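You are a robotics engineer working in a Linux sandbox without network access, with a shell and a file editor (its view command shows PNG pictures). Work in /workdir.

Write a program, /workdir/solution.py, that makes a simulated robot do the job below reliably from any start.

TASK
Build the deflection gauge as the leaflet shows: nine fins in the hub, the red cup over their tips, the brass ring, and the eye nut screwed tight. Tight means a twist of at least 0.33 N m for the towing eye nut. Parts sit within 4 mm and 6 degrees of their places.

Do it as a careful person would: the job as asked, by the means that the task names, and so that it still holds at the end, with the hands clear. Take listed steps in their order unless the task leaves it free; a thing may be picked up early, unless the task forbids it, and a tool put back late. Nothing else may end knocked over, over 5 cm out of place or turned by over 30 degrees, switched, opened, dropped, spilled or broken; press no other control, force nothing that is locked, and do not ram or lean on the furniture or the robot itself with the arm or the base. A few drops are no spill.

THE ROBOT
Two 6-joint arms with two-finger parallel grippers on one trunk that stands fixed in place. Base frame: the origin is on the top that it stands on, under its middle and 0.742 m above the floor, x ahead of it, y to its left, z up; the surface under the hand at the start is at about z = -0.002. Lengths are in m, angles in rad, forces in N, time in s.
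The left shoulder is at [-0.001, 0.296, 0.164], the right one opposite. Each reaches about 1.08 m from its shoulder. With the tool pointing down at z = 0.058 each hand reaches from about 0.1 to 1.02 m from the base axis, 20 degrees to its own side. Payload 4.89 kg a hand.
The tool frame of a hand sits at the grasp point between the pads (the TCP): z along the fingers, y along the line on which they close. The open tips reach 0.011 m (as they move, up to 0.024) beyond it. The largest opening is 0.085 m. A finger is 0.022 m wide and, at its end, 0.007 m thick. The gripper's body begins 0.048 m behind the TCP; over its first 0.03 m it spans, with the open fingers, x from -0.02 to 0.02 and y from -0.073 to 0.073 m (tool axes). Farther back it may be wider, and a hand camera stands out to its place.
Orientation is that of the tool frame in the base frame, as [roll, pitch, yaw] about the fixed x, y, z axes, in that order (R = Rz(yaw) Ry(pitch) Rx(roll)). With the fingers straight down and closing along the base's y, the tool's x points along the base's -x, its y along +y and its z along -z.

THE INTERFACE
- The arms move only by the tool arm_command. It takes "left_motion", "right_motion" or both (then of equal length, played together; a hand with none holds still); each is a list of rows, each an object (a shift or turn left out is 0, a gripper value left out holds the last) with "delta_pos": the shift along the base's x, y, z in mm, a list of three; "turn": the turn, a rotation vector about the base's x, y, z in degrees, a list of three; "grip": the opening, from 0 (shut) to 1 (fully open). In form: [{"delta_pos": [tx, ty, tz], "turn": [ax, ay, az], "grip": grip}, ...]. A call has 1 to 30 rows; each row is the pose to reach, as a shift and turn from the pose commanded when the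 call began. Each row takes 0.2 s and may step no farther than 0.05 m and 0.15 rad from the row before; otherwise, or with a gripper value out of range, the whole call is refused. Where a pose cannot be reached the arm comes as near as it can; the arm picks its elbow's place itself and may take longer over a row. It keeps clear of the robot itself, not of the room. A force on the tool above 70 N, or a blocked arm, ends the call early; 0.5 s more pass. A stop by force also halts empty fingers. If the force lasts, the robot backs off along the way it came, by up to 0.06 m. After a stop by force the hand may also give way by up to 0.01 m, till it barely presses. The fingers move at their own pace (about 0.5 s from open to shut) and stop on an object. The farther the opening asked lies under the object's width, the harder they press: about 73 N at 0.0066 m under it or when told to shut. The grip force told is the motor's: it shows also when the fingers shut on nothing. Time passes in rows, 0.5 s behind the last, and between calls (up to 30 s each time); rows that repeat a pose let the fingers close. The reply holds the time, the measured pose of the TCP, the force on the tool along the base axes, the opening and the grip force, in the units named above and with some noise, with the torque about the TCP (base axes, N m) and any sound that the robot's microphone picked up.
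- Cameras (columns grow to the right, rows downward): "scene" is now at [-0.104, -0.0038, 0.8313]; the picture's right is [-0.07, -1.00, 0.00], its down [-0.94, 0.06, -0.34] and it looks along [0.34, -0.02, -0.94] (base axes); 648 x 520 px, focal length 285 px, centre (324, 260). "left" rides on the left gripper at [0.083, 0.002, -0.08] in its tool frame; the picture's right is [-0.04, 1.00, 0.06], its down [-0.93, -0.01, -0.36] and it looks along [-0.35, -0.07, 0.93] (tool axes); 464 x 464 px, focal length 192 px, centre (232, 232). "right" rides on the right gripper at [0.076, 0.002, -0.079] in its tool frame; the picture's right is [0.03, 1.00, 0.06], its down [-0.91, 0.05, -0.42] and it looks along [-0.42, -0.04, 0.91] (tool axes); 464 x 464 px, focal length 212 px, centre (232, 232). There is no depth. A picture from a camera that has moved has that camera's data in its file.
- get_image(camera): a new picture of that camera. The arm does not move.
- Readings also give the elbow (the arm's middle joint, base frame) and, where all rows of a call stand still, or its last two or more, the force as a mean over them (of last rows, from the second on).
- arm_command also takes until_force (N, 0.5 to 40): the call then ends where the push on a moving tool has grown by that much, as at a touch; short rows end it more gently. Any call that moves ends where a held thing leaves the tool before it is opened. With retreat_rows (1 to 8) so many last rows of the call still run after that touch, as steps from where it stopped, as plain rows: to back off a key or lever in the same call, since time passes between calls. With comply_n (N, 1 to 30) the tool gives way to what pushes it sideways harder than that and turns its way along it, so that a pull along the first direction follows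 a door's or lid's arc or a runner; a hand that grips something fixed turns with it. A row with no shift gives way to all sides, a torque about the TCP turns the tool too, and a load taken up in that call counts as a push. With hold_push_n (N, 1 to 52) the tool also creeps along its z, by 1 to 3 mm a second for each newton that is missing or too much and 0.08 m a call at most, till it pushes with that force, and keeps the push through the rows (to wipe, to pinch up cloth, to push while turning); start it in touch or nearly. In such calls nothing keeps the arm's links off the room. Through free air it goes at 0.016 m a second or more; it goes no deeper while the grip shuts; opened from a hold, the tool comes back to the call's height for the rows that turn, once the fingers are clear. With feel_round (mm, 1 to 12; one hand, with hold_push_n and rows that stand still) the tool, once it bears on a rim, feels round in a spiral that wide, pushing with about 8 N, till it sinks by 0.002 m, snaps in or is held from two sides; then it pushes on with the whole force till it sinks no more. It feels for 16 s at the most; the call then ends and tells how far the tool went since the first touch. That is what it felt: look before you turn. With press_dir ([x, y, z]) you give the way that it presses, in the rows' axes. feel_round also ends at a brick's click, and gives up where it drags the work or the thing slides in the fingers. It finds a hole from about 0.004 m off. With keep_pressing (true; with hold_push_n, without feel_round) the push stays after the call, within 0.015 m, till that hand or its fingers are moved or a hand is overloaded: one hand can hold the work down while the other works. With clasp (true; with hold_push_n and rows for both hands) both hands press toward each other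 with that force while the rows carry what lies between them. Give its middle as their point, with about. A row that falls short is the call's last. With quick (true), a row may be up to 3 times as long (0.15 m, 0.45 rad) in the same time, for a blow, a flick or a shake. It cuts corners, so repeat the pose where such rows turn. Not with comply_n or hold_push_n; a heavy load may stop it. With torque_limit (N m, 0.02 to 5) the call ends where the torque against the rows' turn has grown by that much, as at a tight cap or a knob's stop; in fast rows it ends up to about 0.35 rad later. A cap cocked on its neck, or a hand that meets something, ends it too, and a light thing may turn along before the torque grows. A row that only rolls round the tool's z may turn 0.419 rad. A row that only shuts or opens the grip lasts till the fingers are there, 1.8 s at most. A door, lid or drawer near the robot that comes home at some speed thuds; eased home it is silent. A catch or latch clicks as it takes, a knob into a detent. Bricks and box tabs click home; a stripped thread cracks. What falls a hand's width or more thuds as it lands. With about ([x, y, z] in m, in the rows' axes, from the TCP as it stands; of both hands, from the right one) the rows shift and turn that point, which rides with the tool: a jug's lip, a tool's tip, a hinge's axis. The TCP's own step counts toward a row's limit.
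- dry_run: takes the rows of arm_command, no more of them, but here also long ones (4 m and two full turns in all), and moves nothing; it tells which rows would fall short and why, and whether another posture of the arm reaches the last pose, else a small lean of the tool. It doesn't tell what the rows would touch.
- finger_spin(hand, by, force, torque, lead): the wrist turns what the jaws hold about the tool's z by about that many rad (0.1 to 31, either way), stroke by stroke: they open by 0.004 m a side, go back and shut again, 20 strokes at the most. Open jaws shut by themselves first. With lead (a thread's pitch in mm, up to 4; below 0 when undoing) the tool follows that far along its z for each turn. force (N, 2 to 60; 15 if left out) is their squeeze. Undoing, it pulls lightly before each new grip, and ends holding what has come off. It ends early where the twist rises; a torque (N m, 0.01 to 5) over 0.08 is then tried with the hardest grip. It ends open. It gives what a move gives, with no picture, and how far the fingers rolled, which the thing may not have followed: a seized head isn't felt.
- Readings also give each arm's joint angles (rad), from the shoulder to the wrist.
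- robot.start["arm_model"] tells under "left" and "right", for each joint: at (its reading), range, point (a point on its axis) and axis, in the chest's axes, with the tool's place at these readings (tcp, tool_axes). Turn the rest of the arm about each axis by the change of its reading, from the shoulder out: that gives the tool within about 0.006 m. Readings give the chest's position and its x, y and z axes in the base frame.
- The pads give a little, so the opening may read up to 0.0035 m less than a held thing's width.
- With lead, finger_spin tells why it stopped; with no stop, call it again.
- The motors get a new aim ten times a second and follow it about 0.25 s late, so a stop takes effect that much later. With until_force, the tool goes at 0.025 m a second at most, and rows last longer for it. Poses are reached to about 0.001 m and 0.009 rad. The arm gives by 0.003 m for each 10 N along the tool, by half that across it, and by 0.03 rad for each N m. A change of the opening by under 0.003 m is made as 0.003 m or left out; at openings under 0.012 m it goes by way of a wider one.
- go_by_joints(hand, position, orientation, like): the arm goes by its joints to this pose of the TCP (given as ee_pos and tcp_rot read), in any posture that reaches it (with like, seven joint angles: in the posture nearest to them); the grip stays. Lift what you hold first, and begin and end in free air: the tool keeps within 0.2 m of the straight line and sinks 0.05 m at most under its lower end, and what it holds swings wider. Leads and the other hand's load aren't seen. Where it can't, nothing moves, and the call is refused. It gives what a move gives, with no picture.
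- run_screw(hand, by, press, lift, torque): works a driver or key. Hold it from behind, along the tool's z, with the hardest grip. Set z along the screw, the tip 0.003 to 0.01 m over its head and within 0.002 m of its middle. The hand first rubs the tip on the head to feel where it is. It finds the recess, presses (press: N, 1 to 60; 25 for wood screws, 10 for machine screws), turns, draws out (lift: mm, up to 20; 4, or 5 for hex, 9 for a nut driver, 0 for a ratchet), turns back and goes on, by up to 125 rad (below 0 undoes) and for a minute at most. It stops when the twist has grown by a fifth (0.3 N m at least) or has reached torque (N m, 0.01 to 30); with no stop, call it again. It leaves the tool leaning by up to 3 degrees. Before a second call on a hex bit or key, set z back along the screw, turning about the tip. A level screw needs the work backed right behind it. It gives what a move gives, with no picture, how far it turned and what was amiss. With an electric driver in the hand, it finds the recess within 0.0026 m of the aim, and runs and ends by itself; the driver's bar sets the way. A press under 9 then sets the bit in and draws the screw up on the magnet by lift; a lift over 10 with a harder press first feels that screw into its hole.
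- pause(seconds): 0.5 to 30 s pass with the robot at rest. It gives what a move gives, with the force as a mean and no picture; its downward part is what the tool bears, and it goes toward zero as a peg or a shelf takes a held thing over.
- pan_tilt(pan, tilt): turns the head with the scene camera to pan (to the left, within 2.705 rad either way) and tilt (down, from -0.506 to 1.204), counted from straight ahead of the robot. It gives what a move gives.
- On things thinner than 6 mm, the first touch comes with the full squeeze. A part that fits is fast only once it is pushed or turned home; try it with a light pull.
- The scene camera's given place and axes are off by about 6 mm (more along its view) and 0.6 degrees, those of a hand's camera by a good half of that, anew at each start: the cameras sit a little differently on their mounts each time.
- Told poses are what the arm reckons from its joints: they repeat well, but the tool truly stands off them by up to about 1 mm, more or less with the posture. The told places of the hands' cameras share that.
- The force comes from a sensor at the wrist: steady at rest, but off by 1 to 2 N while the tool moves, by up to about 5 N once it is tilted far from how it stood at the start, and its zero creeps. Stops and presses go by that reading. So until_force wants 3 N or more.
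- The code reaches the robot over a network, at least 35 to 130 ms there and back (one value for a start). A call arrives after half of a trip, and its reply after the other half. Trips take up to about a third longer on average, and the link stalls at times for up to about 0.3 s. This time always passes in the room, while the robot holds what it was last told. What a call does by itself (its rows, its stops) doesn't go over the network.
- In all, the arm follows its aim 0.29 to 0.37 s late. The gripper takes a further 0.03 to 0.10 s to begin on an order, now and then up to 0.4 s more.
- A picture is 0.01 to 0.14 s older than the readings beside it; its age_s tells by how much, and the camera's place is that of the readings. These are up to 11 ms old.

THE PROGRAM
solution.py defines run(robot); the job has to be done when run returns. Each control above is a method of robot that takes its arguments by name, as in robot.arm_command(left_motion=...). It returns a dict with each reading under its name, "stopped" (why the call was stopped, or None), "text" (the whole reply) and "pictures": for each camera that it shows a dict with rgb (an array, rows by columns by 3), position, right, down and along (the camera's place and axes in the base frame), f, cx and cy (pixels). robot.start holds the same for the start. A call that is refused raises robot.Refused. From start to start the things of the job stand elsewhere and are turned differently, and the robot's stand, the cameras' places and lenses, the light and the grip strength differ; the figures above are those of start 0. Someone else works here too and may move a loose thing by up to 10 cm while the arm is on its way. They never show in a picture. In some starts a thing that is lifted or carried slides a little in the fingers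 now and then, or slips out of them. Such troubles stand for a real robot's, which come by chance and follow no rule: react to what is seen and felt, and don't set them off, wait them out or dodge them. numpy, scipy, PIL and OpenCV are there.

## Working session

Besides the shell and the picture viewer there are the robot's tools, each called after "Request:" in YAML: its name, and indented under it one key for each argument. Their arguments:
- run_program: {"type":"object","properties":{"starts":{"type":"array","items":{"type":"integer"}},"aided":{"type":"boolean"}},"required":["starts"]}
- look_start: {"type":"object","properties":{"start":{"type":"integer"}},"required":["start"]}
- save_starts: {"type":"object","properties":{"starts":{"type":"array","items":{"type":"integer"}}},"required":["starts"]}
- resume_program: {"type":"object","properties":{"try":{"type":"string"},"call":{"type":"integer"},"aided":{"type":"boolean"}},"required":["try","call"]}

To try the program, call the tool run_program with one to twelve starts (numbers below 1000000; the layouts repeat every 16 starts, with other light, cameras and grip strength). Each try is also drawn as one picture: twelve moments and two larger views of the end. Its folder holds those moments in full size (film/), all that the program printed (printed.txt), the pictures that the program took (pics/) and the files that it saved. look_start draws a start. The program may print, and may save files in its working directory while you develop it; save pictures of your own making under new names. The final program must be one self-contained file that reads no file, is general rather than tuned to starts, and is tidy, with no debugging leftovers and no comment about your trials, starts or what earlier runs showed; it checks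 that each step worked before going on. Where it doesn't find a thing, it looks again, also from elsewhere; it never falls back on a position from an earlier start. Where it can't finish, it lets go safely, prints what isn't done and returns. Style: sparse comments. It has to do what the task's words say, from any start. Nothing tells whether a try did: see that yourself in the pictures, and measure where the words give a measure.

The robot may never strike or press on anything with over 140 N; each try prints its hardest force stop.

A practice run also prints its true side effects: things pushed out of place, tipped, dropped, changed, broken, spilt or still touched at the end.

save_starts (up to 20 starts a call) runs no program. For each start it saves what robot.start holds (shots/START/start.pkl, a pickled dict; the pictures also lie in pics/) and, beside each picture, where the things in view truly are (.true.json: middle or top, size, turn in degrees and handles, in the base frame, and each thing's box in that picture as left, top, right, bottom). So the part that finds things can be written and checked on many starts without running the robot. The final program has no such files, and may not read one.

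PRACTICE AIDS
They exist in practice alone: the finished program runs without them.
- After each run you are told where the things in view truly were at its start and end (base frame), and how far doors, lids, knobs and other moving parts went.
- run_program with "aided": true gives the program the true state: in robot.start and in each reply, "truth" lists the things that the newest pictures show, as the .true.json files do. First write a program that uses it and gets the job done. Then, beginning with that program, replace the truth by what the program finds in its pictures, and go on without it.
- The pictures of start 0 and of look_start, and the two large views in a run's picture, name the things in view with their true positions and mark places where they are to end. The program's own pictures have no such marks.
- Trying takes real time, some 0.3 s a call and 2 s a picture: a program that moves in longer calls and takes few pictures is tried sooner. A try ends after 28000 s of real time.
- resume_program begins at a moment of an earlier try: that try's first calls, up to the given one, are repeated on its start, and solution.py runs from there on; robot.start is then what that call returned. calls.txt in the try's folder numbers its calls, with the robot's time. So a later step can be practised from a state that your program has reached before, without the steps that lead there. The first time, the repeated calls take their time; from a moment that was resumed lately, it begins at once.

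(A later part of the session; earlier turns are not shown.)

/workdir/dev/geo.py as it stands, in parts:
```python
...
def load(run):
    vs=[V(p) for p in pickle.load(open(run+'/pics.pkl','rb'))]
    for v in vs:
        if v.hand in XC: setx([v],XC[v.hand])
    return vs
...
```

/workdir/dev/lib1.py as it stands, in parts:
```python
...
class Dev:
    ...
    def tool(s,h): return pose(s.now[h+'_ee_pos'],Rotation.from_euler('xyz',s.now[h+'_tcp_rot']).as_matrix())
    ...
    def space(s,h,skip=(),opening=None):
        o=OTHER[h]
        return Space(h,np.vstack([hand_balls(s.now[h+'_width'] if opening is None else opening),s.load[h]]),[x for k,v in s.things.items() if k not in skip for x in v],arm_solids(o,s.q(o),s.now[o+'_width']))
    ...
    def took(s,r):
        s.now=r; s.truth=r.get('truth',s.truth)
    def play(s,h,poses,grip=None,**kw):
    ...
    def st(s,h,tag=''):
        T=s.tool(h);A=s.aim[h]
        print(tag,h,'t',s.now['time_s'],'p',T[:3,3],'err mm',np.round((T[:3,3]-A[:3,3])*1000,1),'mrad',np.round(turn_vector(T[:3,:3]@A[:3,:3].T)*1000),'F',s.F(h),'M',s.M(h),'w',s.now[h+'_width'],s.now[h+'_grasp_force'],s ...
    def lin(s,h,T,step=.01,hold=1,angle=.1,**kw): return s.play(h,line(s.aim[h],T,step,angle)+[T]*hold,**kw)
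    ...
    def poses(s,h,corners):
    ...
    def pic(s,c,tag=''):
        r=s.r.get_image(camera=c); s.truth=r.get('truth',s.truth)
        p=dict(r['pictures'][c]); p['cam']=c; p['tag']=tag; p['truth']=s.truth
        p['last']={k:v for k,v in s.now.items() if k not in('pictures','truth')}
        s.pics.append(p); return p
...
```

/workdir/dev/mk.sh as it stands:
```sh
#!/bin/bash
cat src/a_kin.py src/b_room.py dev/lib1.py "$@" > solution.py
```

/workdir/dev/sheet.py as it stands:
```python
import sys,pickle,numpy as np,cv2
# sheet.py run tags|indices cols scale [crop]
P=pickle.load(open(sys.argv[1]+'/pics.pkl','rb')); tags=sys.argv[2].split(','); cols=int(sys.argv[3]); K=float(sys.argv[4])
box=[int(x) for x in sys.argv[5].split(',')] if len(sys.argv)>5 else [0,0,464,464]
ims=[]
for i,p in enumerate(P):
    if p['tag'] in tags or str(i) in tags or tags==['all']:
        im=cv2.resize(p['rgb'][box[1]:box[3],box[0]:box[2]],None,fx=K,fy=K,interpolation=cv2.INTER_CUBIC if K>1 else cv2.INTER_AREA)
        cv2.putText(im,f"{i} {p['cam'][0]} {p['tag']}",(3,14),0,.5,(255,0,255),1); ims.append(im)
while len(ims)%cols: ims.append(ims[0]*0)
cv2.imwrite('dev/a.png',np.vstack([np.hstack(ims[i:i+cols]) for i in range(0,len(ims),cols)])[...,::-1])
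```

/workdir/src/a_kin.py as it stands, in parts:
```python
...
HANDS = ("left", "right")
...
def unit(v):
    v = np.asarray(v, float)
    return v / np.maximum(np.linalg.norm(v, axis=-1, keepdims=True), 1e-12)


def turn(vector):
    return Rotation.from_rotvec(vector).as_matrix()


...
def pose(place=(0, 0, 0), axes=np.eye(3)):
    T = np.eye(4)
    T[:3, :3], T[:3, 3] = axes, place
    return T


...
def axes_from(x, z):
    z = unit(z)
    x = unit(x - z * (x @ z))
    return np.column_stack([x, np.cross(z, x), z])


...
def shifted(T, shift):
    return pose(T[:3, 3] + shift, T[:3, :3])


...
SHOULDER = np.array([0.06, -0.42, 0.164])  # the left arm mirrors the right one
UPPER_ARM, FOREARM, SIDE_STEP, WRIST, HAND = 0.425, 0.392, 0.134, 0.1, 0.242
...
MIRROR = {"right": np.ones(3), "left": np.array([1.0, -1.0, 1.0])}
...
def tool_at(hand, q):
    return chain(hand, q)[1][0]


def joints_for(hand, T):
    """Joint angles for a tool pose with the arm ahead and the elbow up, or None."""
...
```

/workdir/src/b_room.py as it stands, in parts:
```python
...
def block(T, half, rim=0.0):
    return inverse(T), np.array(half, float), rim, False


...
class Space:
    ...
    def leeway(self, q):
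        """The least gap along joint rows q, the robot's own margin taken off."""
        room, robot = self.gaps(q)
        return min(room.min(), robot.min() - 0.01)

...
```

```bash
cd /workdir && cat runs/013_start0/printed.txt | cut -c1-400 | head -24; python3 dev/sheet.py runs/013_start0 all 5 0.8
```

```text
[-0.2323 -0.2614  2.6832  2.2911  1.7568 -0.9532]
shut right t 7.1 p [ 0.2911 -0.3834  0.031 ] err mm [-0.4 -0.3  0. ] mrad [-3. -2. -3.] F [-0.8  0.3  1.6] M [-0.01 -0.05  0.02] w 0.0288 73.3 
170 0.02870882187613993 ((0.2, 0, 0.33), -30, 60)
    [([0.208, 0.013, 0.356], 150.0, 30, [0.322, 0.39]), ([0.189, 0.033, 0.104], -23.0, 0, [-0.002, 0.211])]
[0.2076 0.0131 0.3562]
at left t 21.8 p [0.2114 0.0203 0.3719] err mm [-0.6 -0.5  0.3] mrad [0. 4. 2.] F [ 0.9 -0.1  0.1] M [ 0.01  0.08 -0.03] w 0.0304 0.0 
both left t 23.5 p [0.2116 0.0208 0.3717] err mm [-0.4  0.   0.1] mrad [4. 2. 0.] F [ 0.2  0.6 -0.1] M [-0.1  -0.04  0.  ] w 0.0099 72.6 
both right t 23.5 p [ 0.1937 -0.0111  0.3438] err mm [-0.  -0.2 -0.4] mrad [-3.  1.  2.] F [-0.2 -0.4 -3.4] M [ 0.35 -0.12 -0.12] w 0.0288 72.7 
mine left t 27.3 p [0.2117 0.0206 0.3712] err mm [-0.3 -0.2 -0.4] mrad [2. 3. 2.] F [ 0.8  0.4 -0.2] M [-0.04  0.08  0.  ] w 0.0097 73.1 
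    [([0.208, 0.013, 0.355], 150.0, 30, [0.321, 0.389]), ([0.189, 0.033, 0.104], -23.0, 0, [-0.002, 0.211])]
[ 0.9149 -0.2477  1.9414  1.6936  1.5708  2.7857] [ 0.9149 -0.2477  1.9414  1.6936  1.5708  2.2857]
    [([0.189, 0.033, 0.248], -73.0, 0, [0.217, 0.279]), ([0.189, 0.033, 0.104], -23.0, 0, [-0.002, 0.211])]
over left t 38.4 p [0.1884 0.0331 0.2678] err mm [-0.1 -0.2 -0.2] mrad [-0.  2.  4.] F [-0.4  0.   0.2] M [-0.01 -0.05 -0.01] w 0.0099 73.3 
  STOP stopped in row 12 (left hand): the force on the tool changed by as much as was asked; the commanded pose now lies on the row's line, as far along as the tool got
touch left t 41.5 p [0.188  0.0337 0.2572] err mm [0. 0. 0.] mrad [0. 0. 0.] F [-2.4  2.2  0.5] M [-0.03 -0.12  0.01] w 0.0099 72.3 ["stopped in row 12 (left hand): the force on the tool changed by as much as was asked; the commanded pose now lies on the row's line, as far along as the tool got"]
    [([0.188, 0.034, 0.238], -73.0, 0, [0.207, 0.269]), ([0.188, 0.034, 0.104], -23.0, 0, [-0.002, 0.211])]
  resync (np.float64(0.001319090595827284), np.float64(0.02311977513709115)) ['the left tool went since the first touch: [0.0011, 0.0003, -0.0001]']
felt left t 58.7 p [0.1893 0.0338 0.257 ] err mm [0. 0. 0.] mrad [0. 0. 0.] F [-4.5  2.9  9.6] M [ 0.09 -0.07 -0.06] w 0.0099 72.6 ['the left tool went since the first touch: [0.0011, 0.0003, -0.0001]']
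    [([0.189, 0.034, 0.238], -74.0, 0, [0.207, 0.268]), ([0.189, 0.034, 0.104], -21.0, 0, [-0.002, 0.211])]
  resync (np.float64(0.0005916079783099739), np.float64(0.020242253484028618)) []
turn left t 60.7 p [0.1898 0.0339 0.2567] err mm [0. 0. 0.] mrad [0. 0. 0.] F [-1.4  1.5  5.1] M [0.09 0.23 0.02] w 0.0099 72.5 
    [([0.19, 0.034, 0.237], -130.0, 0, [0.207, 0.268]), ([0.19, 0.034, 0.104], -22.0, 0, [-0.002, 0.211])]
  resync (np.float64(9.999999999998899e-05), np.float64(0.003512496119126723)) []
turn left t 62.5 p [0.1897 0.0339 0.2567] err mm [0. 0. 0.] mrad [0. 0. 0.] F [-1.2  1.8  4.9] M [0.03 0.25 0.04] w 0.0099 72.9 
```

View /workdir/dev/a.png

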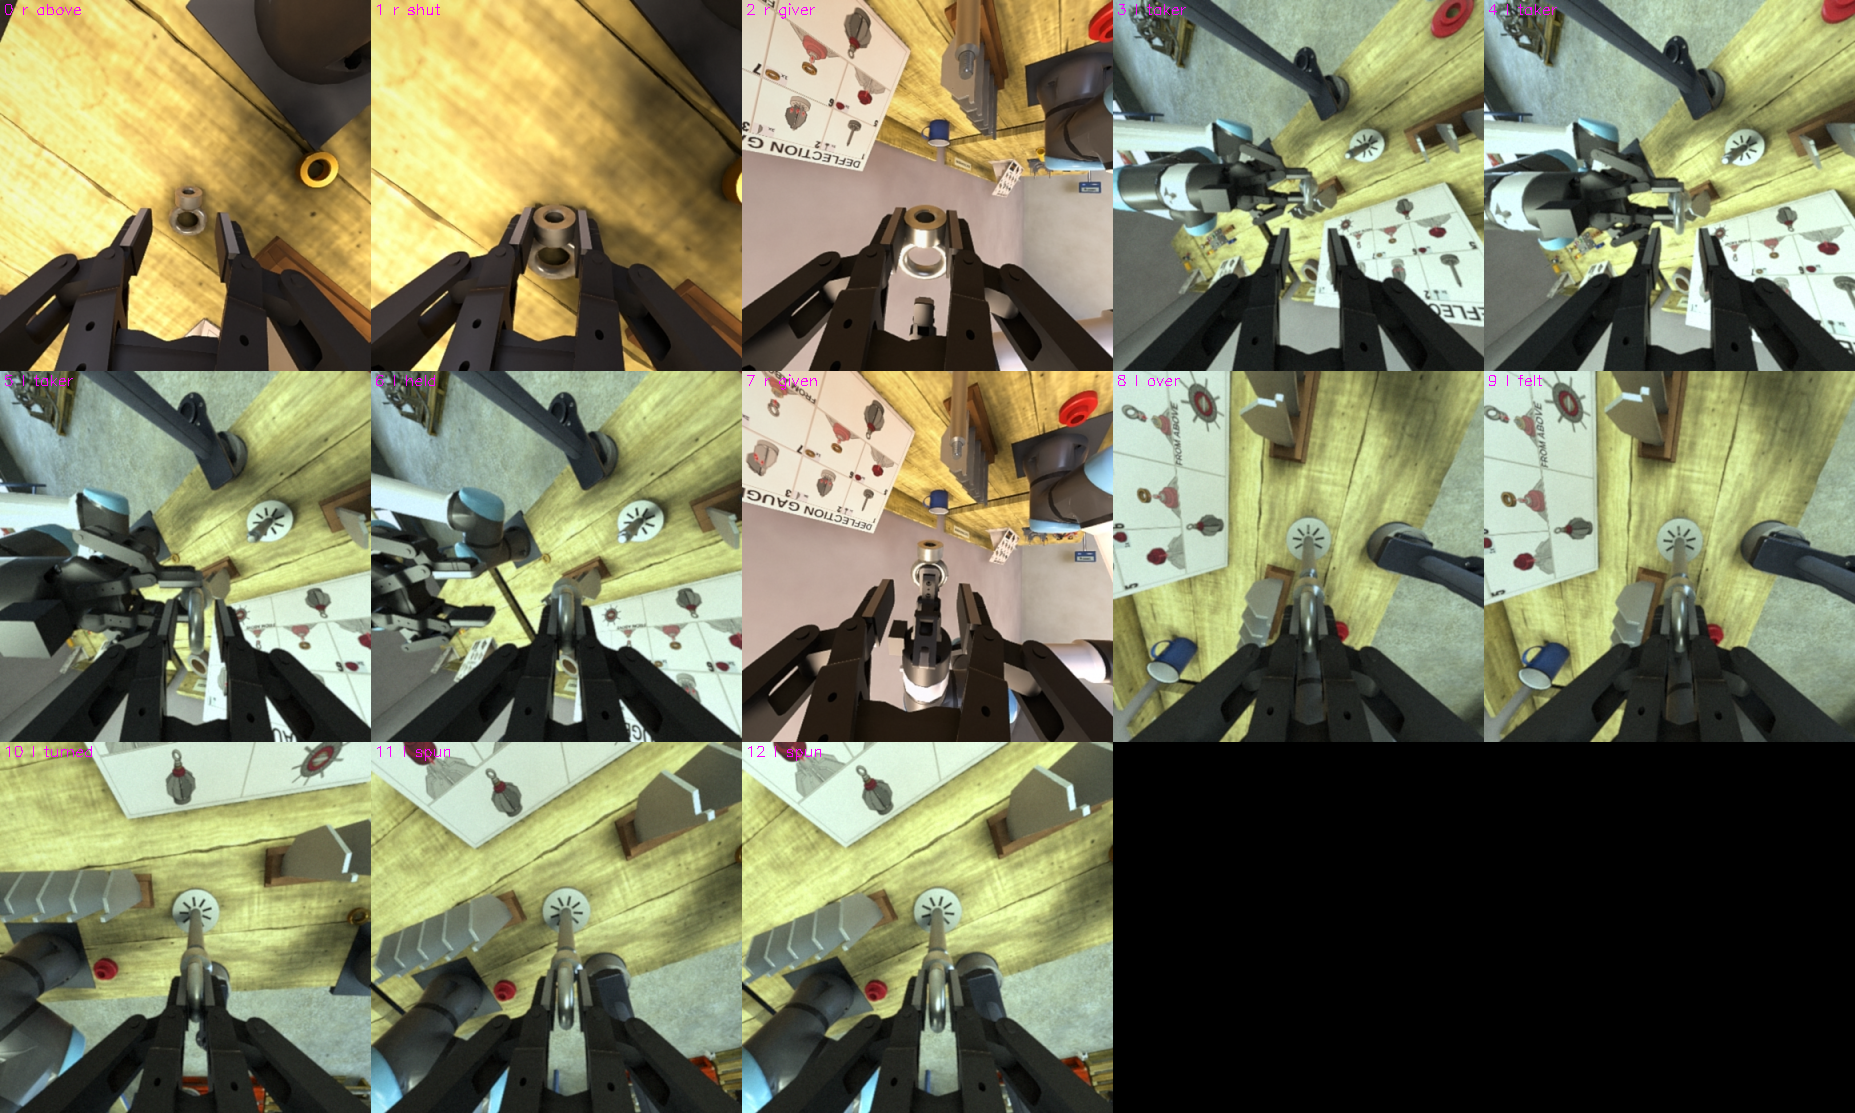

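```bash
cd /workdir
python3 dev/mont.py dev/a.png 5 0.6 $(for i in 0 1 18 3 4 5 6 7 8 9 10 11 13 14 15; do echo shots/$i/pics/000_scene.png; done); cat dev/mont.py
```

```text
import sys
from PIL import Image, ImageDraw
# usage: mont.py out cols scale files...
out,cols,sc=sys.argv[1],int(sys.argv[2]),float(sys.argv[3]); fs=sys.argv[4:]
ims=[]
for f in fs:
    box=None
    if '@' in f: f,b=f.split('@'); box=tuple(int(x) for x in b.split(','))
    im=Image.open(f).convert('RGB')
    if box: im=im.crop(box)
    im=im.resize((int(im.width*sc),int(im.height*sc)),Image.LANCZOS)
    ImageDraw.Draw(im).text((4,4),'/'.join(f.split('/')[-3:]),fill=(255,0,255)); ims.append(im)
w=max(i.width for i in ims);h=max(i.height for i in ims)
W=Image.new('RGB',(cols*w,-(-len(ims)//cols)*h))
for i,im in enumerate(ims): W.paste(im,(i%cols*w,i//cols*h))
W.save(out)
```

View /workdir/dev/a.png

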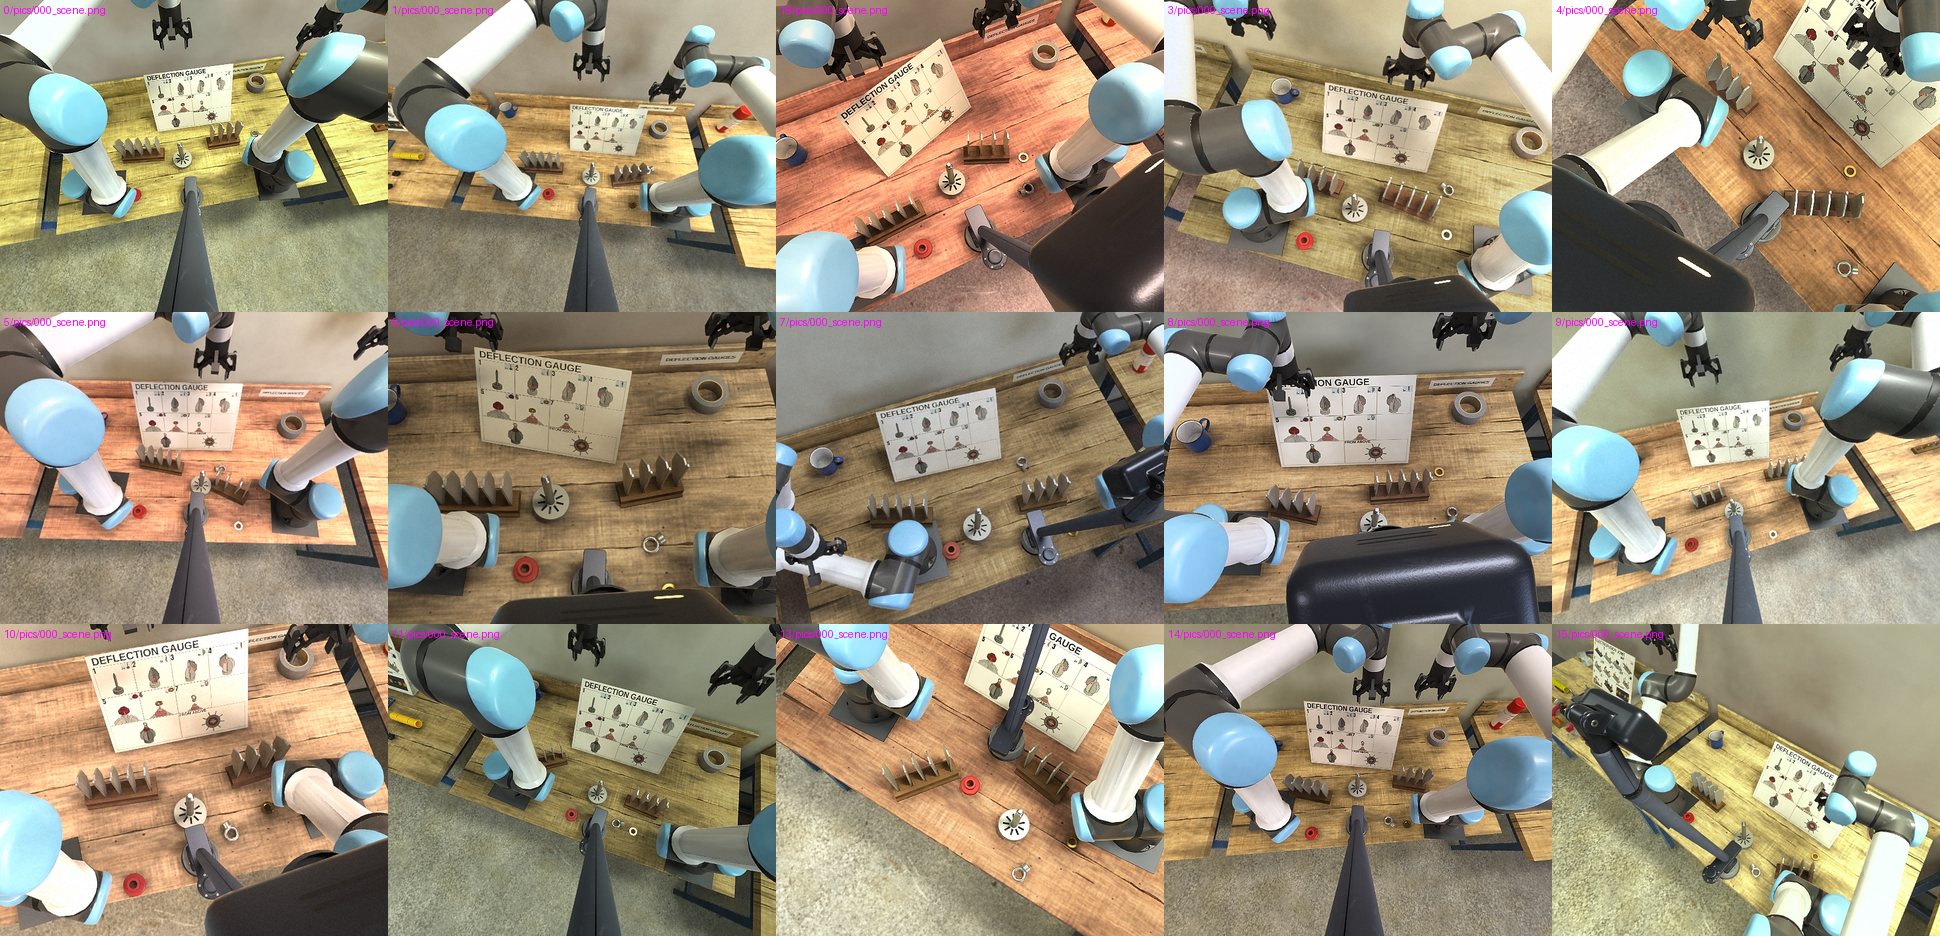

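```bash
cd /workdir && cat > dev/tab2.py <<'EOF'
import pickle,glob,json,numpy as np
np.set_printoptions(precision=2,suppress=True,linewidth=200)
for s in [0,16,32,48,1,17,18,3,19,4,20,5,6,7,8,9,10,26,11,27,13,29,14,15,31]:
    d=pickle.load(open(f'shots/{s}/start.pkl','rb'))
    print(s,'L',np.delete(d['left_joint angles'],2),np.array(d['left_ee_pos']),'R',np.delete(d['right_joint angles'],2),np.array(d['right_ee_pos']))
    T={}
    for f in glob.glob(f'shots/{s}/pics/*.true.json'):
        j=json.load(open(f)); j=j if isinstance(j,list) else j.get('things',j)
        for t in j: T[t['name'],tuple(t['centre'])]=t
    if s<16 or s==18: print('     ',' | '.join(f"{t['name'].split()[-1][:4]} {t['centre'][0]:.2f},{t['centre'][1]:.2f} y{t['yaw']:.0f}" for k,t in sorted(T.items()) if t['name'].split()[-1] not in('lid','can','tape','mug')))
EOF
python3 dev/tab2.py; python3 -c "
import pickle
d=pickle.load(open('shots/7/start.pkl','rb'))
print([ (j['range']) for j in d['arm_model']['left']['joints']] if 'joints' in d['arm_model']['left'] else d['arm_model']['left'])
print(d.keys())"
```

```text
0 L [0.46 0.32 1.21 1.52 1.57 0.46] [0.56 0.02 0.35] R [-0.53 -0.01  1.67  1.66  1.57 -0.53] [ 0.55 -0.55  0.31]
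      fin 0.25,0.15 y0 | fin 0.25,0.19 y3 | fin 0.25,0.23 y0 | fin 0.25,0.28 y0 | fin 0.25,0.32 y0 | fin 0.29,-0.12 y5 | fin 0.29,-0.16 y5 | fin 0.30,-0.21 y5 | fin 0.30,-0.25 y5 | shaf 0.19,0.03 y-23 | leaf 0.48,-0.04 y-85 | cup 0.03,0.27 y112 | nut 0.31,-0.37 y132
16 L [0.48 0.1  1.35 1.45 1.57 0.48] [0.47 0.06 0.39] R [-0.52  0.02  1.59  1.6   1.57 -0.52] [ 0.56 -0.55  0.33]
32 L [0.37 0.22 1.26 1.48 1.57 0.37] [0.56 0.08 0.37] R [-0.38  0.15  1.43  1.58  1.57 -0.38] [ 0.63 -0.5   0.34]
48 L [0.45 0.31 1.13 1.45 1.57 0.45] [0.56 0.03 0.37] R [-0.42  0.04  1.43  1.47  1.57 -0.42] [ 0.58 -0.51  0.39]
1 L [0.46 0.09 1.37 1.46 1.57 0.46] [0.47 0.07 0.39] R [ 0.01 -0.07  1.83  1.76  1.57  0.01] [ 0.51 -0.28  0.27]
      ring 0.04,-0.23 y119 | fin 0.18,-0.12 y15 | fin 0.19,0.37 y5 | fin 0.19,-0.17 y15 | fin 0.19,0.33 y5 | fin 0.20,0.28 y5 | fin 0.20,-0.21 y15 | fin 0.20,0.24 y5 | fin 0.20,0.20 y5 | fin 0.21,-0.25 y15 | shaf 0.16,0.01 y157 | leaf 0.41,-0.04 y-87 | cup 0.03,0.22 y-69 | nut 0.25,-0.31 y-153 | hold 0.18,-0.19 y-75
17 L [0.51 0.14 1.31 1.45 1.57 0.51] [0.47 0.04 0.39] R [ 0.01 -0.07  1.83  1.76  1.57  0.01] [ 0.51 -0.28  0.27]
18 L [ 0.35 -0.05  1.57  1.52  1.57  0.35] [0.46 0.13 0.37] R [ 0.01 -0.07  1.83  1.76  1.57  0.01] [ 0.51 -0.28  0.27]
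      ring 0.18,-0.25 y150 | fin 0.16,0.32 y1 | fin 0.16,0.28 y3 | fin 0.17,0.24 y3 | fin 0.17,0.20 y3 | fin 0.17,0.15 y3 | fin 0.23,-0.20 y-22 | fin 0.25,-0.16 y-22 | fin 0.26,-0.12 y-22 | fin 0.28,-0.08 y-22 | shaf 0.19,0.02 y-164 | leaf 0.46,0.05 y-71 | cup 0.04,0.18 y132 | nut 0.07,-0.20 y5 | hold 0.24,-0.13 y-112
3 L [-0.38  0.04  1.55  1.59  1.57 -0.38] [0.58 0.49 0.34] R [0.56 0.19 1.39 1.58 1.57 0.56] [ 0.47 -0.01  0.34]
      ring 0.11,-0.23 y70 | fin 0.17,-0.16 y167 | fin 0.18,-0.12 y167 | fin 0.19,-0.08 y167 | fin 0.20,-0.04 y167 | fin 0.20,0.18 y167 | fin 0.21,0.00 y164 | fin 0.21,0.22 y167 | fin 0.22,0.27 y167 | fin 0.23,0.31 y167 | shaf 0.15,0.10 y149 | leaf 0.43,0.05 y-93 | cup 0.01,0.26 y-177 | nut 0.28,-0.22 y-34 | hold 0.20,-0.08 y77
19 L [-0.41 -0.21  1.87  1.66  1.57 -0.41] [0.48 0.46 0.3 ] R [0.38 0.22 1.37 1.59 1.57 0.38] [ 0.55 -0.08  0.33]
4 L [-0.13 -0.85  2.19  1.33  1.57 -0.13] [0.24 0.31 0.29] R [0.74 0.17 1.52 1.69 1.57 0.74] [0.38 0.06 0.29]
      ring 0.27,-0.09 y0 | fin 0.08,-0.03 y-140 | fin 0.11,-0.06 y-140 | fin 0.13,-0.09 y-140 | fin 0.16,-0.12 y-140 | fin 0.18,-0.15 y-140 | fin 0.20,0.25 y177 | fin 0.20,0.29 y177 | fin 0.21,0.33 y177 | fin 0.21,0.36 y177 | shaf 0.13,0.13 y2 | leaf 0.46,0.07 y-96 | cup 0.09,0.29 y-133 | nut 0.06,-0.24 y-142 | hold 0.14,-0.08 y130 | hold 0.22,0.30 y87
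20 L [-0.13 -0.86  2.24  1.38  1.57 -0.12] [0.24 0.31 0.27] R [0.75 0.18 1.49 1.67 1.57 0.75] [0.38 0.07 0.3 ]
5 L [0.59 0.23 1.44 1.68 1.57 0.59] [ 0.47 -0.02  0.29] R [-0.54  0.01  1.55  1.57  1.57 -0.54] [ 0.55 -0.56  0.35]
      ring -0.03,-0.18 y76 | fin 0.12,-0.20 y-21 | fin 0.12,-0.16 y-20 | fin 0.14,-0.12 y-21 | fin 0.15,-0.08 y-21 | fin 0.22,0.09 y-6 | fin 0.22,0.13 y-6 | fin 0.23,0.17 y-6 | fin 0.23,0.22 y-6 | fin 0.23,0.26 y-6 | shaf 0.13,-0.01 y-4 | leaf 0.40,0.07 y-86 | cup -0.01,0.24 y-166 | nut 0.22,-0.10 y10
6 L [-0.04 -0.2   1.83  1.63  1.57 -0.04] [0.47 0.3  0.32] R [ 0.01 -0.09  1.73  1.65  1.57  0.01] [ 0.51 -0.28  0.32]
      ring 0.00,-0.19 y108 | fin 0.21,0.41 y3 | fin 0.21,0.36 y3 | fin 0.21,0.32 y3 | fin 0.22,0.27 y3 | fin 0.22,0.23 y3 | fin 0.27,-0.07 y15 | fin 0.28,-0.12 y15 | fin 0.29,-0.16 y15 | fin 0.30,-0.20 y15 | shaf 0.21,0.12 y71 | leaf 0.45,0.14 y-97 | cup 0.03,0.17 y136 | nut 0.12,-0.15 y-145 | hold 0.20,0.32 y-87
7 L [ 2.09 -1.47  1.85  0.38  1.57  2.09] [0.03 0.64 0.33] R [ 0.01 -0.07  1.83  1.76  1.57  0.01] [ 0.51 -0.28  0.27]
      ring -0.00,-0.14 y-33 | fin 0.15,-0.13 y-2 | fin 0.15,-0.09 y-2 | fin 0.15,-0.04 y-2 | fin 0.15,0.00 y-2 | fin 0.19,0.35 y-14 | fin 0.20,0.39 y-14 | fin 0.21,0.43 y-14 | fin 0.23,0.48 y-14 | fin 0.24,0.52 y-14 | shaf 0.09,0.19 y115 | cup 0.04,0.30 y89 | nut 0.29,-0.05 y103 | hold 0.20,0.44 y-104
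8 L [ 0.17 -0.24  1.92  1.68  1.57  0.17] [0.42 0.22 0.29] R [ 0.12 -0.04  1.51  1.47  1.57  0.12] [ 0.51 -0.23  0.39]
      ring 0.31,-0.26 y-51 | fin 0.17,0.17 y-11 | fin 0.17,0.21 y-11 | fin 0.18,0.25 y-11 | fin 0.19,0.29 y-11 | fin 0.24,-0.03 y5 | fin 0.24,-0.07 y5 | fin 0.24,-0.11 y5 | fin 0.25,-0.15 y5 | fin 0.25,-0.19 y5 | shaf 0.12,-0.03 y-175 | leaf 0.43,0.08 y-87 | nut 0.16,-0.28 y86 | hold 0.16,0.23 y-101
9 L [0.46 0.33 1.13 1.46 1.57 0.46] [0.56 0.02 0.37] R [-0.58  0.01  1.52  1.53  1.57 -0.58] [ 0.55 -0.58  0.36]
      ring -0.02,-0.15 y87 | fin 0.18,0.16 y-172 | fin 0.19,0.12 y-172 | fin 0.19,0.08 y-172 | fin 0.20,0.04 y-172 | fin 0.25,-0.37 y178 | fin 0.25,-0.33 y178 | fin 0.25,-0.29 y178 | fin 0.25,-0.25 y178 | fin 0.25,-0.21 y-179 | shaf 0.11,0.00 y178 | leaf 0.48,-0.04 y-94 | cup 0.01,0.21 y173 | nut 0.14,-0.31 y119
10 L [0.52 0.15 1.3  1.45 1.57 0.52] [0.47 0.03 0.39] R [-0.24 -0.61  1.95  1.34  1.57 -0.24] [ 0.32 -0.35  0.36]
      
26 L [0.43 0.29 1.35 1.64 1.57 0.43] [0.56 0.04 0.3 ] R [-0.28 -0.4   1.92  1.52  1.57 -0.28] [ 0.41 -0.38  0.33]
11 L [0.02 0.07 1.61 1.68 1.57 0.02] [0.58 0.28 0.3 ] R [ 0.11 -0.06  1.55  1.49  1.57  0.11] [ 0.51 -0.24  0.38]
      
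27 L [-0.01  0.05  1.43  1.48  1.57 -0.01] [0.57 0.29 0.38] R [ 0.1  -0.06  1.76  1.7   1.57  0.1 ] [ 0.51 -0.24  0.3 ]
13 L [-0.54 -0.29  1.86  1.57  1.57 -0.54] [0.45 0.49 0.33] R [0.01 0.26 1.47 1.73 1.57 0.01] [ 0.65 -0.28  0.27]
      ring 0.18,0.29 y159 | fin 0.03,0.09 y166 | fin 0.04,0.12 y166 | fin 0.05,0.16 y166 | fin 0.06,0.20 y166 | fin 0.14,-0.12 y-131 | fin 0.17,-0.15 y-131 | fin 0.20,-0.18 y-132 | fin 0.23,-0.20 y-131 | fin 0.26,-0.23 y-131 | shaf 0.21,0.12 y-102 | cup 0.16,-0.04 y22 | nut 0.32,0.20 y67
29 L [-0.68 -0.31  1.77  1.45  1.57 -0.68] [0.42 0.54 0.37] R [0.01 0.26 1.47 1.73 1.57 0.01] [ 0.65 -0.28  0.27]
14 L [0.61 0.25 1.39 1.64 1.57 0.61] [ 0.47 -0.03  0.31] R [ 0.01 -0.08  1.75  1.67  1.57  0.01] [ 0.51 -0.28  0.31]
      ring 0.02,-0.24 y0 | fin 0.15,0.15 y-9 | fin 0.16,0.20 y-9 | fin 0.17,0.24 y-9 | fin 0.17,0.28 y-9 | fin 0.18,0.33 y-9 | fin 0.24,-0.33 y-7 | fin 0.24,-0.29 y-7 | fin 0.25,-0.24 y-7 | fin 0.25,-0.20 y-7 | shaf 0.18,0.01 y113 | leaf 0.42,0.04 y-93 | cup -0.04,0.21 y0 | nut 0.03,-0.16 y129 | hold 0.23,-0.26 y-97
15 L [ 2.75 -0.99  0.37 -0.62  1.57  2.75] [0.46 0.73 0.48] R [ 0.15 -0.57  2.08  1.51  1.57  0.15] [ 0.3  -0.25  0.3 ]
      
31 L [0.64 0.04 1.47 1.51 1.57 0.64] [0.39 0.01 0.37] R [ 0.18 -0.54  2.19  1.66  1.57  0.17] [ 0.3  -0.24  0.25]
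{'at': [2.0923, -1.47114, 0.0, 1.84743, 0.37577, 1.57115, 2.09125], 'range': [[-2.96706, 2.96706], [-1.65806, 1.95477], [0.0, 0.0], [0.03491, 2.86234], [-1.15192, 4.76475], [-2.96706, 2.96706], [-3.05433, 3.05433]], 'point': [[0.06, 0.42, 0.0], [-0.0597, 0.4888, 0.0], [-0.0597, 0.4888, 0.0], [0.2646, 0.7902, 0.0423], [0.1929, 0.6653, 0.4069], [0.0828, 0.7285, 0.4069], [0.033, 0.6419, 0.3068]], 'axis': [[0.0, 0.0, -1.0], [0.867, -0.4982, 0.0], [0.0, 0.0, 0.0], [0.867, -0.4982, 0.0], [-0.867, 0.4982, 0.0], [-0.4982, -0.867, -0.0005], [-0.0006, -0.0002, 1.0]], 'slides': [False, False, False, False, False, False, False], 'tcp': [0.0331, 0.6419, 0.1648], 'tool_axes': [[-1.0, 0.0012, -0.0006], [0.0012, 1.0, 0.0002], [0.0006, 0.0002, -1.0]]}
dict_keys(['stopped', 'text', 'time_s', 'left_ee_pos', 'left_tcp_rot', 'left_contact_force', 'left_moment', 'left_width', 'left_grasp_force', 'left_joint angles', 'left_elbow', 'right_ee_pos', 'right_tcp_rot', 'right_contact_force', 'right_moment', 'right_width', 'right_grasp_force', 'right_joint angles', 'right_elbow', 'chest position', 'chest axes', 'pictures', 'arm_model'])
```

```bash
cd /workdir && cat > dev/e7.py <<'EOF'
def lookout(h,q1,out,target,roll,height=.35):
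    m=MIRROR[h]; ahead,side=np.array([np.cos(q1),np.sin(q1),0]),np.array([-np.sin(q1),np.cos(q1),0])
    c=(SHOULDER+SIDE_STEP*side+out*ahead)*m; c[2]=height+HAND
    v=np.cross(-Z,unit(target-c)); z=turn(unit(v)*min(np.arcsin(np.linalg.norm(v)),.6))@-Z
    p=c+HAND*z; p[2]=height
    q=joints_for(h,pose(p,axes_from(-ahead*m,z)))
    if q is not None: q[5]=roll
    return q
def main(b):
    b.things={'table':[block(pose((0,0,-.05)),(2,2,.05))],'wall':[block(pose((.79,0,.5)),(.1,2,1))]}
    for h in HANDS:
        T=b.tool(h); b.lin(h,shifted(T,Z*max(0,.35-T[2,3])),step=.04,grip=.016)
    for h in HANDS:
        q=b.q(h); goal=np.array([q[0],-.6,2.0,1.4,1.57,q[5]]); same=joints_for(h,b.tool(h))
        if same is None or abs(same-q).max()>.1 or q[0]>1:
            for g in (goal,np.array([1.0,*goal[1:]])):
                T=tool_at(h,g); print('unfold',b.q(h),g,b.space(h).leeway(np.linspace(b.q(h),g,30)),b.now['time_s'])
                try: b.took(b.r.go_by_joints(hand=h,position=T[:3,3].tolist(),orientation=Rotation.from_matrix(T[:3,:3]).as_euler('xyz').tolist(),like=np.insert(g,2,0).tolist()))
                except b.r.Refused as e: print('refused',e); continue
                b.aim[h]=T; b.st(h,'unfolded'); print(b.q(h)); b.aim[h]=b.tool(h)
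        else: b.play(h,b.poses(h,[q,goal]))
    for h in HANDS:
        q1=b.q(h)[0]; rest=b.q(h); sg=1 if rest[5]>0 else -1
        for roll,out,y in zip(np.linspace(2.6,-2.6,7)*sg,(.25,.5,.25,.38,.25,.5,.25),(-.25,-.25,0,.25,-.3,0,.2)):
            for o in (out,out+.04,out-.05,out+.08,out-.1):
                q=lookout(h,q1,o,np.array([.17,y,0])*MIRROR[h],roll)
                if q is not None and abs(q[1])<.7 and b.space(h).leeway(np.linspace(b.q(h),q,20))>.01: break
            else: print('skip',h,roll); continue
            P=b.poses(h,[b.q(h),q]); b.play(h,P+P[-1:]); b.pic(h,'survey'); b.pics[-1]['aim']=b.aim[h]
EOF
dev/mk.sh dev/e7.py
```

```text
(no output)
```

Request:
run_program:
  starts: [7,15,13,4]
  aided: true

```text
start 7: the program ran to its end; ended at 57 s after 33 calls; force stops 0; side effects: none; picture: runs/014_start7/film.png
truly, at the start (base frame, m): gauge hub and shaft middle [0.091, 0.19, 0.103], turned 115.0 degrees; gauge fin middle [0.237, 0.521, 0.084], turned -14.0 degrees; gauge fin middle [0.226, 0.477, 0.084], turned -14.0 degrees; gauge fin middle [0.215, 0.433, 0.084], turned -14.0 degrees; gauge fin middle [0.205, 0.39, 0.084], turned -14.0 degrees; gauge fin middle [0.194, 0.346, 0.084], turned -14.0 degrees; gauge fin middle [0.154, 0.0, 0.084], turned -2.0 degrees; gauge fin middle [0.152, -0.044, 0.084], turned -2.0 degrees; gauge fin middle [0.15, -0.089, 0.084], turned -2.0 degrees; gauge fin middle [0.148, -0.134, 0.084], turned -2.0 degrees; red fin cup middle [0.037, 0.297, 0.01], turned 89.0 degrees; brass thrust ring middle [-0.004, -0.137, -0.001], turned -33.0 degrees; towing eye nut middle [0.295, -0.047, 0.004], turned 103.0 degrees; duct tape middle [0.552, -0.25, 0.017], turned -121.0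 degrees; wooden fin holder middle [0.2, 0.437, 0.011], turned -104.0 degrees; lid middle [0.597, -0.666, 0.138], turned -70.0 degrees
truly, at the end (base frame, m): gauge hub and shaft middle [0.091, 0.19, 0.103], turned 115.0 degrees; gauge fin middle [0.237, 0.521, 0.084], turned -14.0 degrees; gauge fin middle [0.226, 0.477, 0.084], turned -14.0 degrees; gauge fin middle [0.215, 0.433, 0.084], turned -14.0 degrees; gauge fin middle [0.205, 0.39, 0.084], turned -14.0 degrees; gauge fin middle [0.194, 0.346, 0.084], turned -14.0 degrees; gauge fin middle [0.154, 0.0, 0.084], turned -2.0 degrees; gauge fin middle [0.152, -0.044, 0.084], turned -2.0 degrees; gauge fin middle [0.15, -0.089, 0.084], turned -2.0 degrees; gauge fin middle [0.148, -0.134, 0.084], turned -2.0 degrees; red fin cup middle [0.037, 0.297, 0.01], turned 89.0 degrees; brass thrust ring middle [-0.004, -0.137, -0.001], turned -33.0 degrees; towing eye nut middle [0.295, -0.047, 0.004], turned 103.0 degrees; wooden fin holder middle [0.135, -0.066, 0.011], turned -92.0 degrees; duct tape middle [0.552, -0.25, 0.017], turned -121.0 degrees
unfold [ 2.093 -1.424  1.792  0.368  1.571  2.091] [ 2.093 -0.6    2.     1.4    1.57   2.091] 0.06855355243176585 2.5
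unfolded left t 4.6 p [-0.1792  0.2729  0.3396] err mm [-0.  -0.5  0.2] mrad [ 1. -3.  0.] F [0.1 0.2 1.2] M [-0.01  0.03  0.01] w 0.016 0.1 
[ 2.093 -0.597  1.998  1.398  1.571  2.091]
unfold [ 2.093 -0.597  1.998  1.398  1.571  2.091] [ 1.    -0.6    2.     1.4    1.57   2.091] 0.038365062475204464 4.6
unfolded left t 6.8 p [0.0806 0.1403 0.3398] err mm [0.4 0.1 0.4] mrad [-2.  5. -2.] F [-0.3 -0.2  0.3] M [-0.01 -0.06 -0.02] w 0.016 0.0 
[ 0.991 -0.602  1.998  1.396  1.564  2.08 ]

start 15: the program ran to its end; ended at 56 s after 33 calls; force stops 0; side effects: none; picture: runs/014_start15/film.png
truly, at the start (base frame, m): 
truly, at the end (base frame, m): gauge hub and shaft middle [0.134, 0.015, 0.091], turned 160.0 degrees; gauge fin middle [0.212, 0.376, 0.075], turned -2.0 degrees; gauge fin middle [0.211, 0.337, 0.075], turned -2.0 degrees; gauge fin middle [0.209, 0.298, 0.075], turned -2.0 degrees; gauge fin middle [0.208, 0.259, 0.075], turned -2.0 degrees; gauge fin middle [0.206, 0.221, 0.075], turned -2.0 degrees; gauge fin middle [0.132, -0.182, 0.075], turned 25.0 degrees; gauge fin middle [0.148, -0.217, 0.075], turned 25.0 degrees; gauge fin middle [0.165, -0.252, 0.075], turned 25.0 degrees; gauge fin middle [0.181, -0.288, 0.075], turned 23.0 degrees; red fin cup middle [0.054, 0.291, 0.01], turned -83.0 degrees; brass thrust ring middle [0.268, -0.271, 0.001], turned -11.0 degrees; towing eye nut middle [0.057, -0.107, 0.006], turned -22.0 degrees; leaflet middle [0.44, -0.086, 0.133], turned -91.0 degrees; wooden fin holder middle [0.144, -0.24, 0.011], turned -65.0 degrees; wooden fin holder middle [0.195, 0.299, 0.011], turned -92.0 degrees
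unfold [ 2.752 -0.988  0.37  -0.62   1.571  2.754] [ 2.752 -0.6    2.     1.4    1.57   2.754] 0.0034734817665754373 2.7
unfolded left t 5.9 p [-0.2188  0.4503  0.3396] err mm [ 0.  -0.3  0.2] mrad [ 1. -3. -2.] F [ 0.1 -0.2  0.2] M [0.03 0.03 0.  ] w 0.0161 0.0 
[ 2.751 -0.599  1.998  1.398  1.571  2.752]
unfold [ 2.751 -0.599  1.998  1.398  1.571  2.752] [ 1.    -0.6    2.     1.4    1.57   2.754] 0.029743235707283017 5.9
unfolded left t 8.7 p [0.0803 0.1402 0.339 ] err mm [ 0.1 -0.  -0.4] mrad [ 2.  3. -0.] F [-0.8  0.6 -0.3] M [-0.08 -0.09  0.  ] w 0.0161 0.1 
[ 0.997 -0.599  2.     1.398  1.567  2.751]

start 13: the program ran to its end; ended at 58 s after 32 calls; force stops 0; side effects: none; picture: runs/014_start13/film.png
truly, at the start (base frame, m): gauge hub and shaft middle [0.214, 0.124, 0.091], turned -102.0 degrees; gauge fin middle [0.256, -0.231, 0.075], turned -131.0 degrees; gauge fin middle [0.227, -0.197, 0.075], turned -131.0 degrees; gauge fin middle [0.198, -0.179, 0.075], turned -132.0 degrees; gauge fin middle [0.173, -0.147, 0.075], turned -131.0 degrees; gauge fin middle [0.139, -0.117, 0.075], turned -131.0 degrees; gauge fin middle [0.029, 0.085, 0.075], turned 166.0 degrees; gauge fin middle [0.038, 0.123, 0.075], turned 166.0 degrees; gauge fin middle [0.047, 0.161, 0.075], turned 166.0 degrees; gauge fin middle [0.056, 0.199, 0.075], turned 166.0 degrees; red fin cup middle [0.164, -0.035, 0.01], turned 22.0 degrees; brass thrust ring middle [0.179, 0.286, 0.001], turned 159.0 degrees; towing eye nut middle [0.319, 0.195, 0.005], turned 67.0 degrees
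truly, at the end (base frame, m): gauge hub and shaft middle [0.214, 0.124, 0.091], turned -102.0 degrees; gauge fin middle [0.256, -0.231, 0.075], turned -131.0 degrees; gauge fin middle [0.227, -0.197, 0.075], turned -131.0 degrees; gauge fin middle [0.198, -0.179, 0.075], turned -132.0 degrees; gauge fin middle [0.173, -0.147, 0.075], turned -131.0 degrees; gauge fin middle [0.139, -0.117, 0.075], turned -131.0 degrees; gauge fin middle [0.029, 0.085, 0.075], turned 166.0 degrees; gauge fin middle [0.038, 0.123, 0.075], turned 166.0 degrees; gauge fin middle [0.047, 0.161, 0.075], turned 166.0 degrees; gauge fin middle [0.056, 0.199, 0.075], turned 166.0 degrees; red fin cup middle [0.164, -0.035, 0.01], turned 22.0 degrees; brass thrust ring middle [0.179, 0.286, 0.001], turned 159.0 degrees; towing eye nut middle [0.319, 0.195, 0.005], turned 67.0 degrees; wooden fin holder middle [0.207, -0.159, 0.011], turned 139.0 degrees

start 4: the program ran to its end; ended at 55 s after 32 calls; force stops 0; side effects: none; picture: runs/014_start4/film.png
truly, at the start (base frame, m): gauge hub and shaft middle [0.13, 0.126, 0.088], turned 2.0 degrees; gauge fin middle [0.183, -0.15, 0.072], turned -140.0 degrees; gauge fin middle [0.158, -0.12, 0.072], turned -140.0 degrees; gauge fin middle [0.133, -0.091, 0.072], turned -140.0 degrees; gauge fin middle [0.107, -0.061, 0.072], turned -140.0 degrees; gauge fin middle [0.082, -0.032, 0.072], turned -140.0 degrees; gauge fin middle [0.202, 0.248, 0.072], turned 177.0 degrees; gauge fin middle [0.205, 0.286, 0.072], turned 177.0 degrees; gauge fin middle [0.207, 0.325, 0.072], turned 177.0 degrees; gauge fin middle [0.209, 0.364, 0.072], turned 177.0 degrees; red fin cup middle [0.092, 0.293, 0.007], turned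 -133.0 degrees; brass thrust ring middle [0.268, -0.088, -0.002], turned 0.0 degrees; towing eye nut middle [0.062, -0.241, 0.003], turned -142.0 degrees; leaflet middle [0.458, 0.065, 0.134], turned -96.0 degrees; wooden fin holder middle [0.22, 0.305, 0.008], turned 87.0 degrees; wooden fin holder middle [0.143, -0.082, 0.008], turned 130.0 degrees
truly, at the end (base frame, m): gauge hub and shaft middle [0.13, 0.126, 0.088], turned 2.0 degrees; gauge fin middle [0.183, -0.15, 0.072], turned -140.0 degrees; gauge fin middle [0.158, -0.12, 0.072], turned -140.0 degrees; gauge fin middle [0.133, -0.091, 0.072], turned -140.0 degrees; gauge fin middle [0.107, -0.061, 0.072], turned -140.0 degrees; gauge fin middle [0.082, -0.032, 0.072], turned -140.0 degrees; gauge fin middle [0.202, 0.248, 0.072], turned 177.0 degrees; gauge fin middle [0.205, 0.286, 0.072], turned 177.0 degrees; gauge fin middle [0.207, 0.325, 0.072], turned 177.0 degrees; gauge fin middle [0.209, 0.364, 0.072], turned 177.0 degrees; red fin cup middle [0.092, 0.293, 0.007], turned -133.0 degrees; brass thrust ring middle [0.268, -0.088, -0.002], turned 0.0 degrees; towing eye nut middle [0.062, -0.241, 0.003], turned -142.0 degrees; leaflet middle [0.458, 0.065, 0.134], turned -96.0 degrees; wooden fin holder middle [0.143, -0.082, 0.008], turned 130.0 degrees; wooden fin holder middle [0.22, 0.305, 0.008], turned 87.0 degrees
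```

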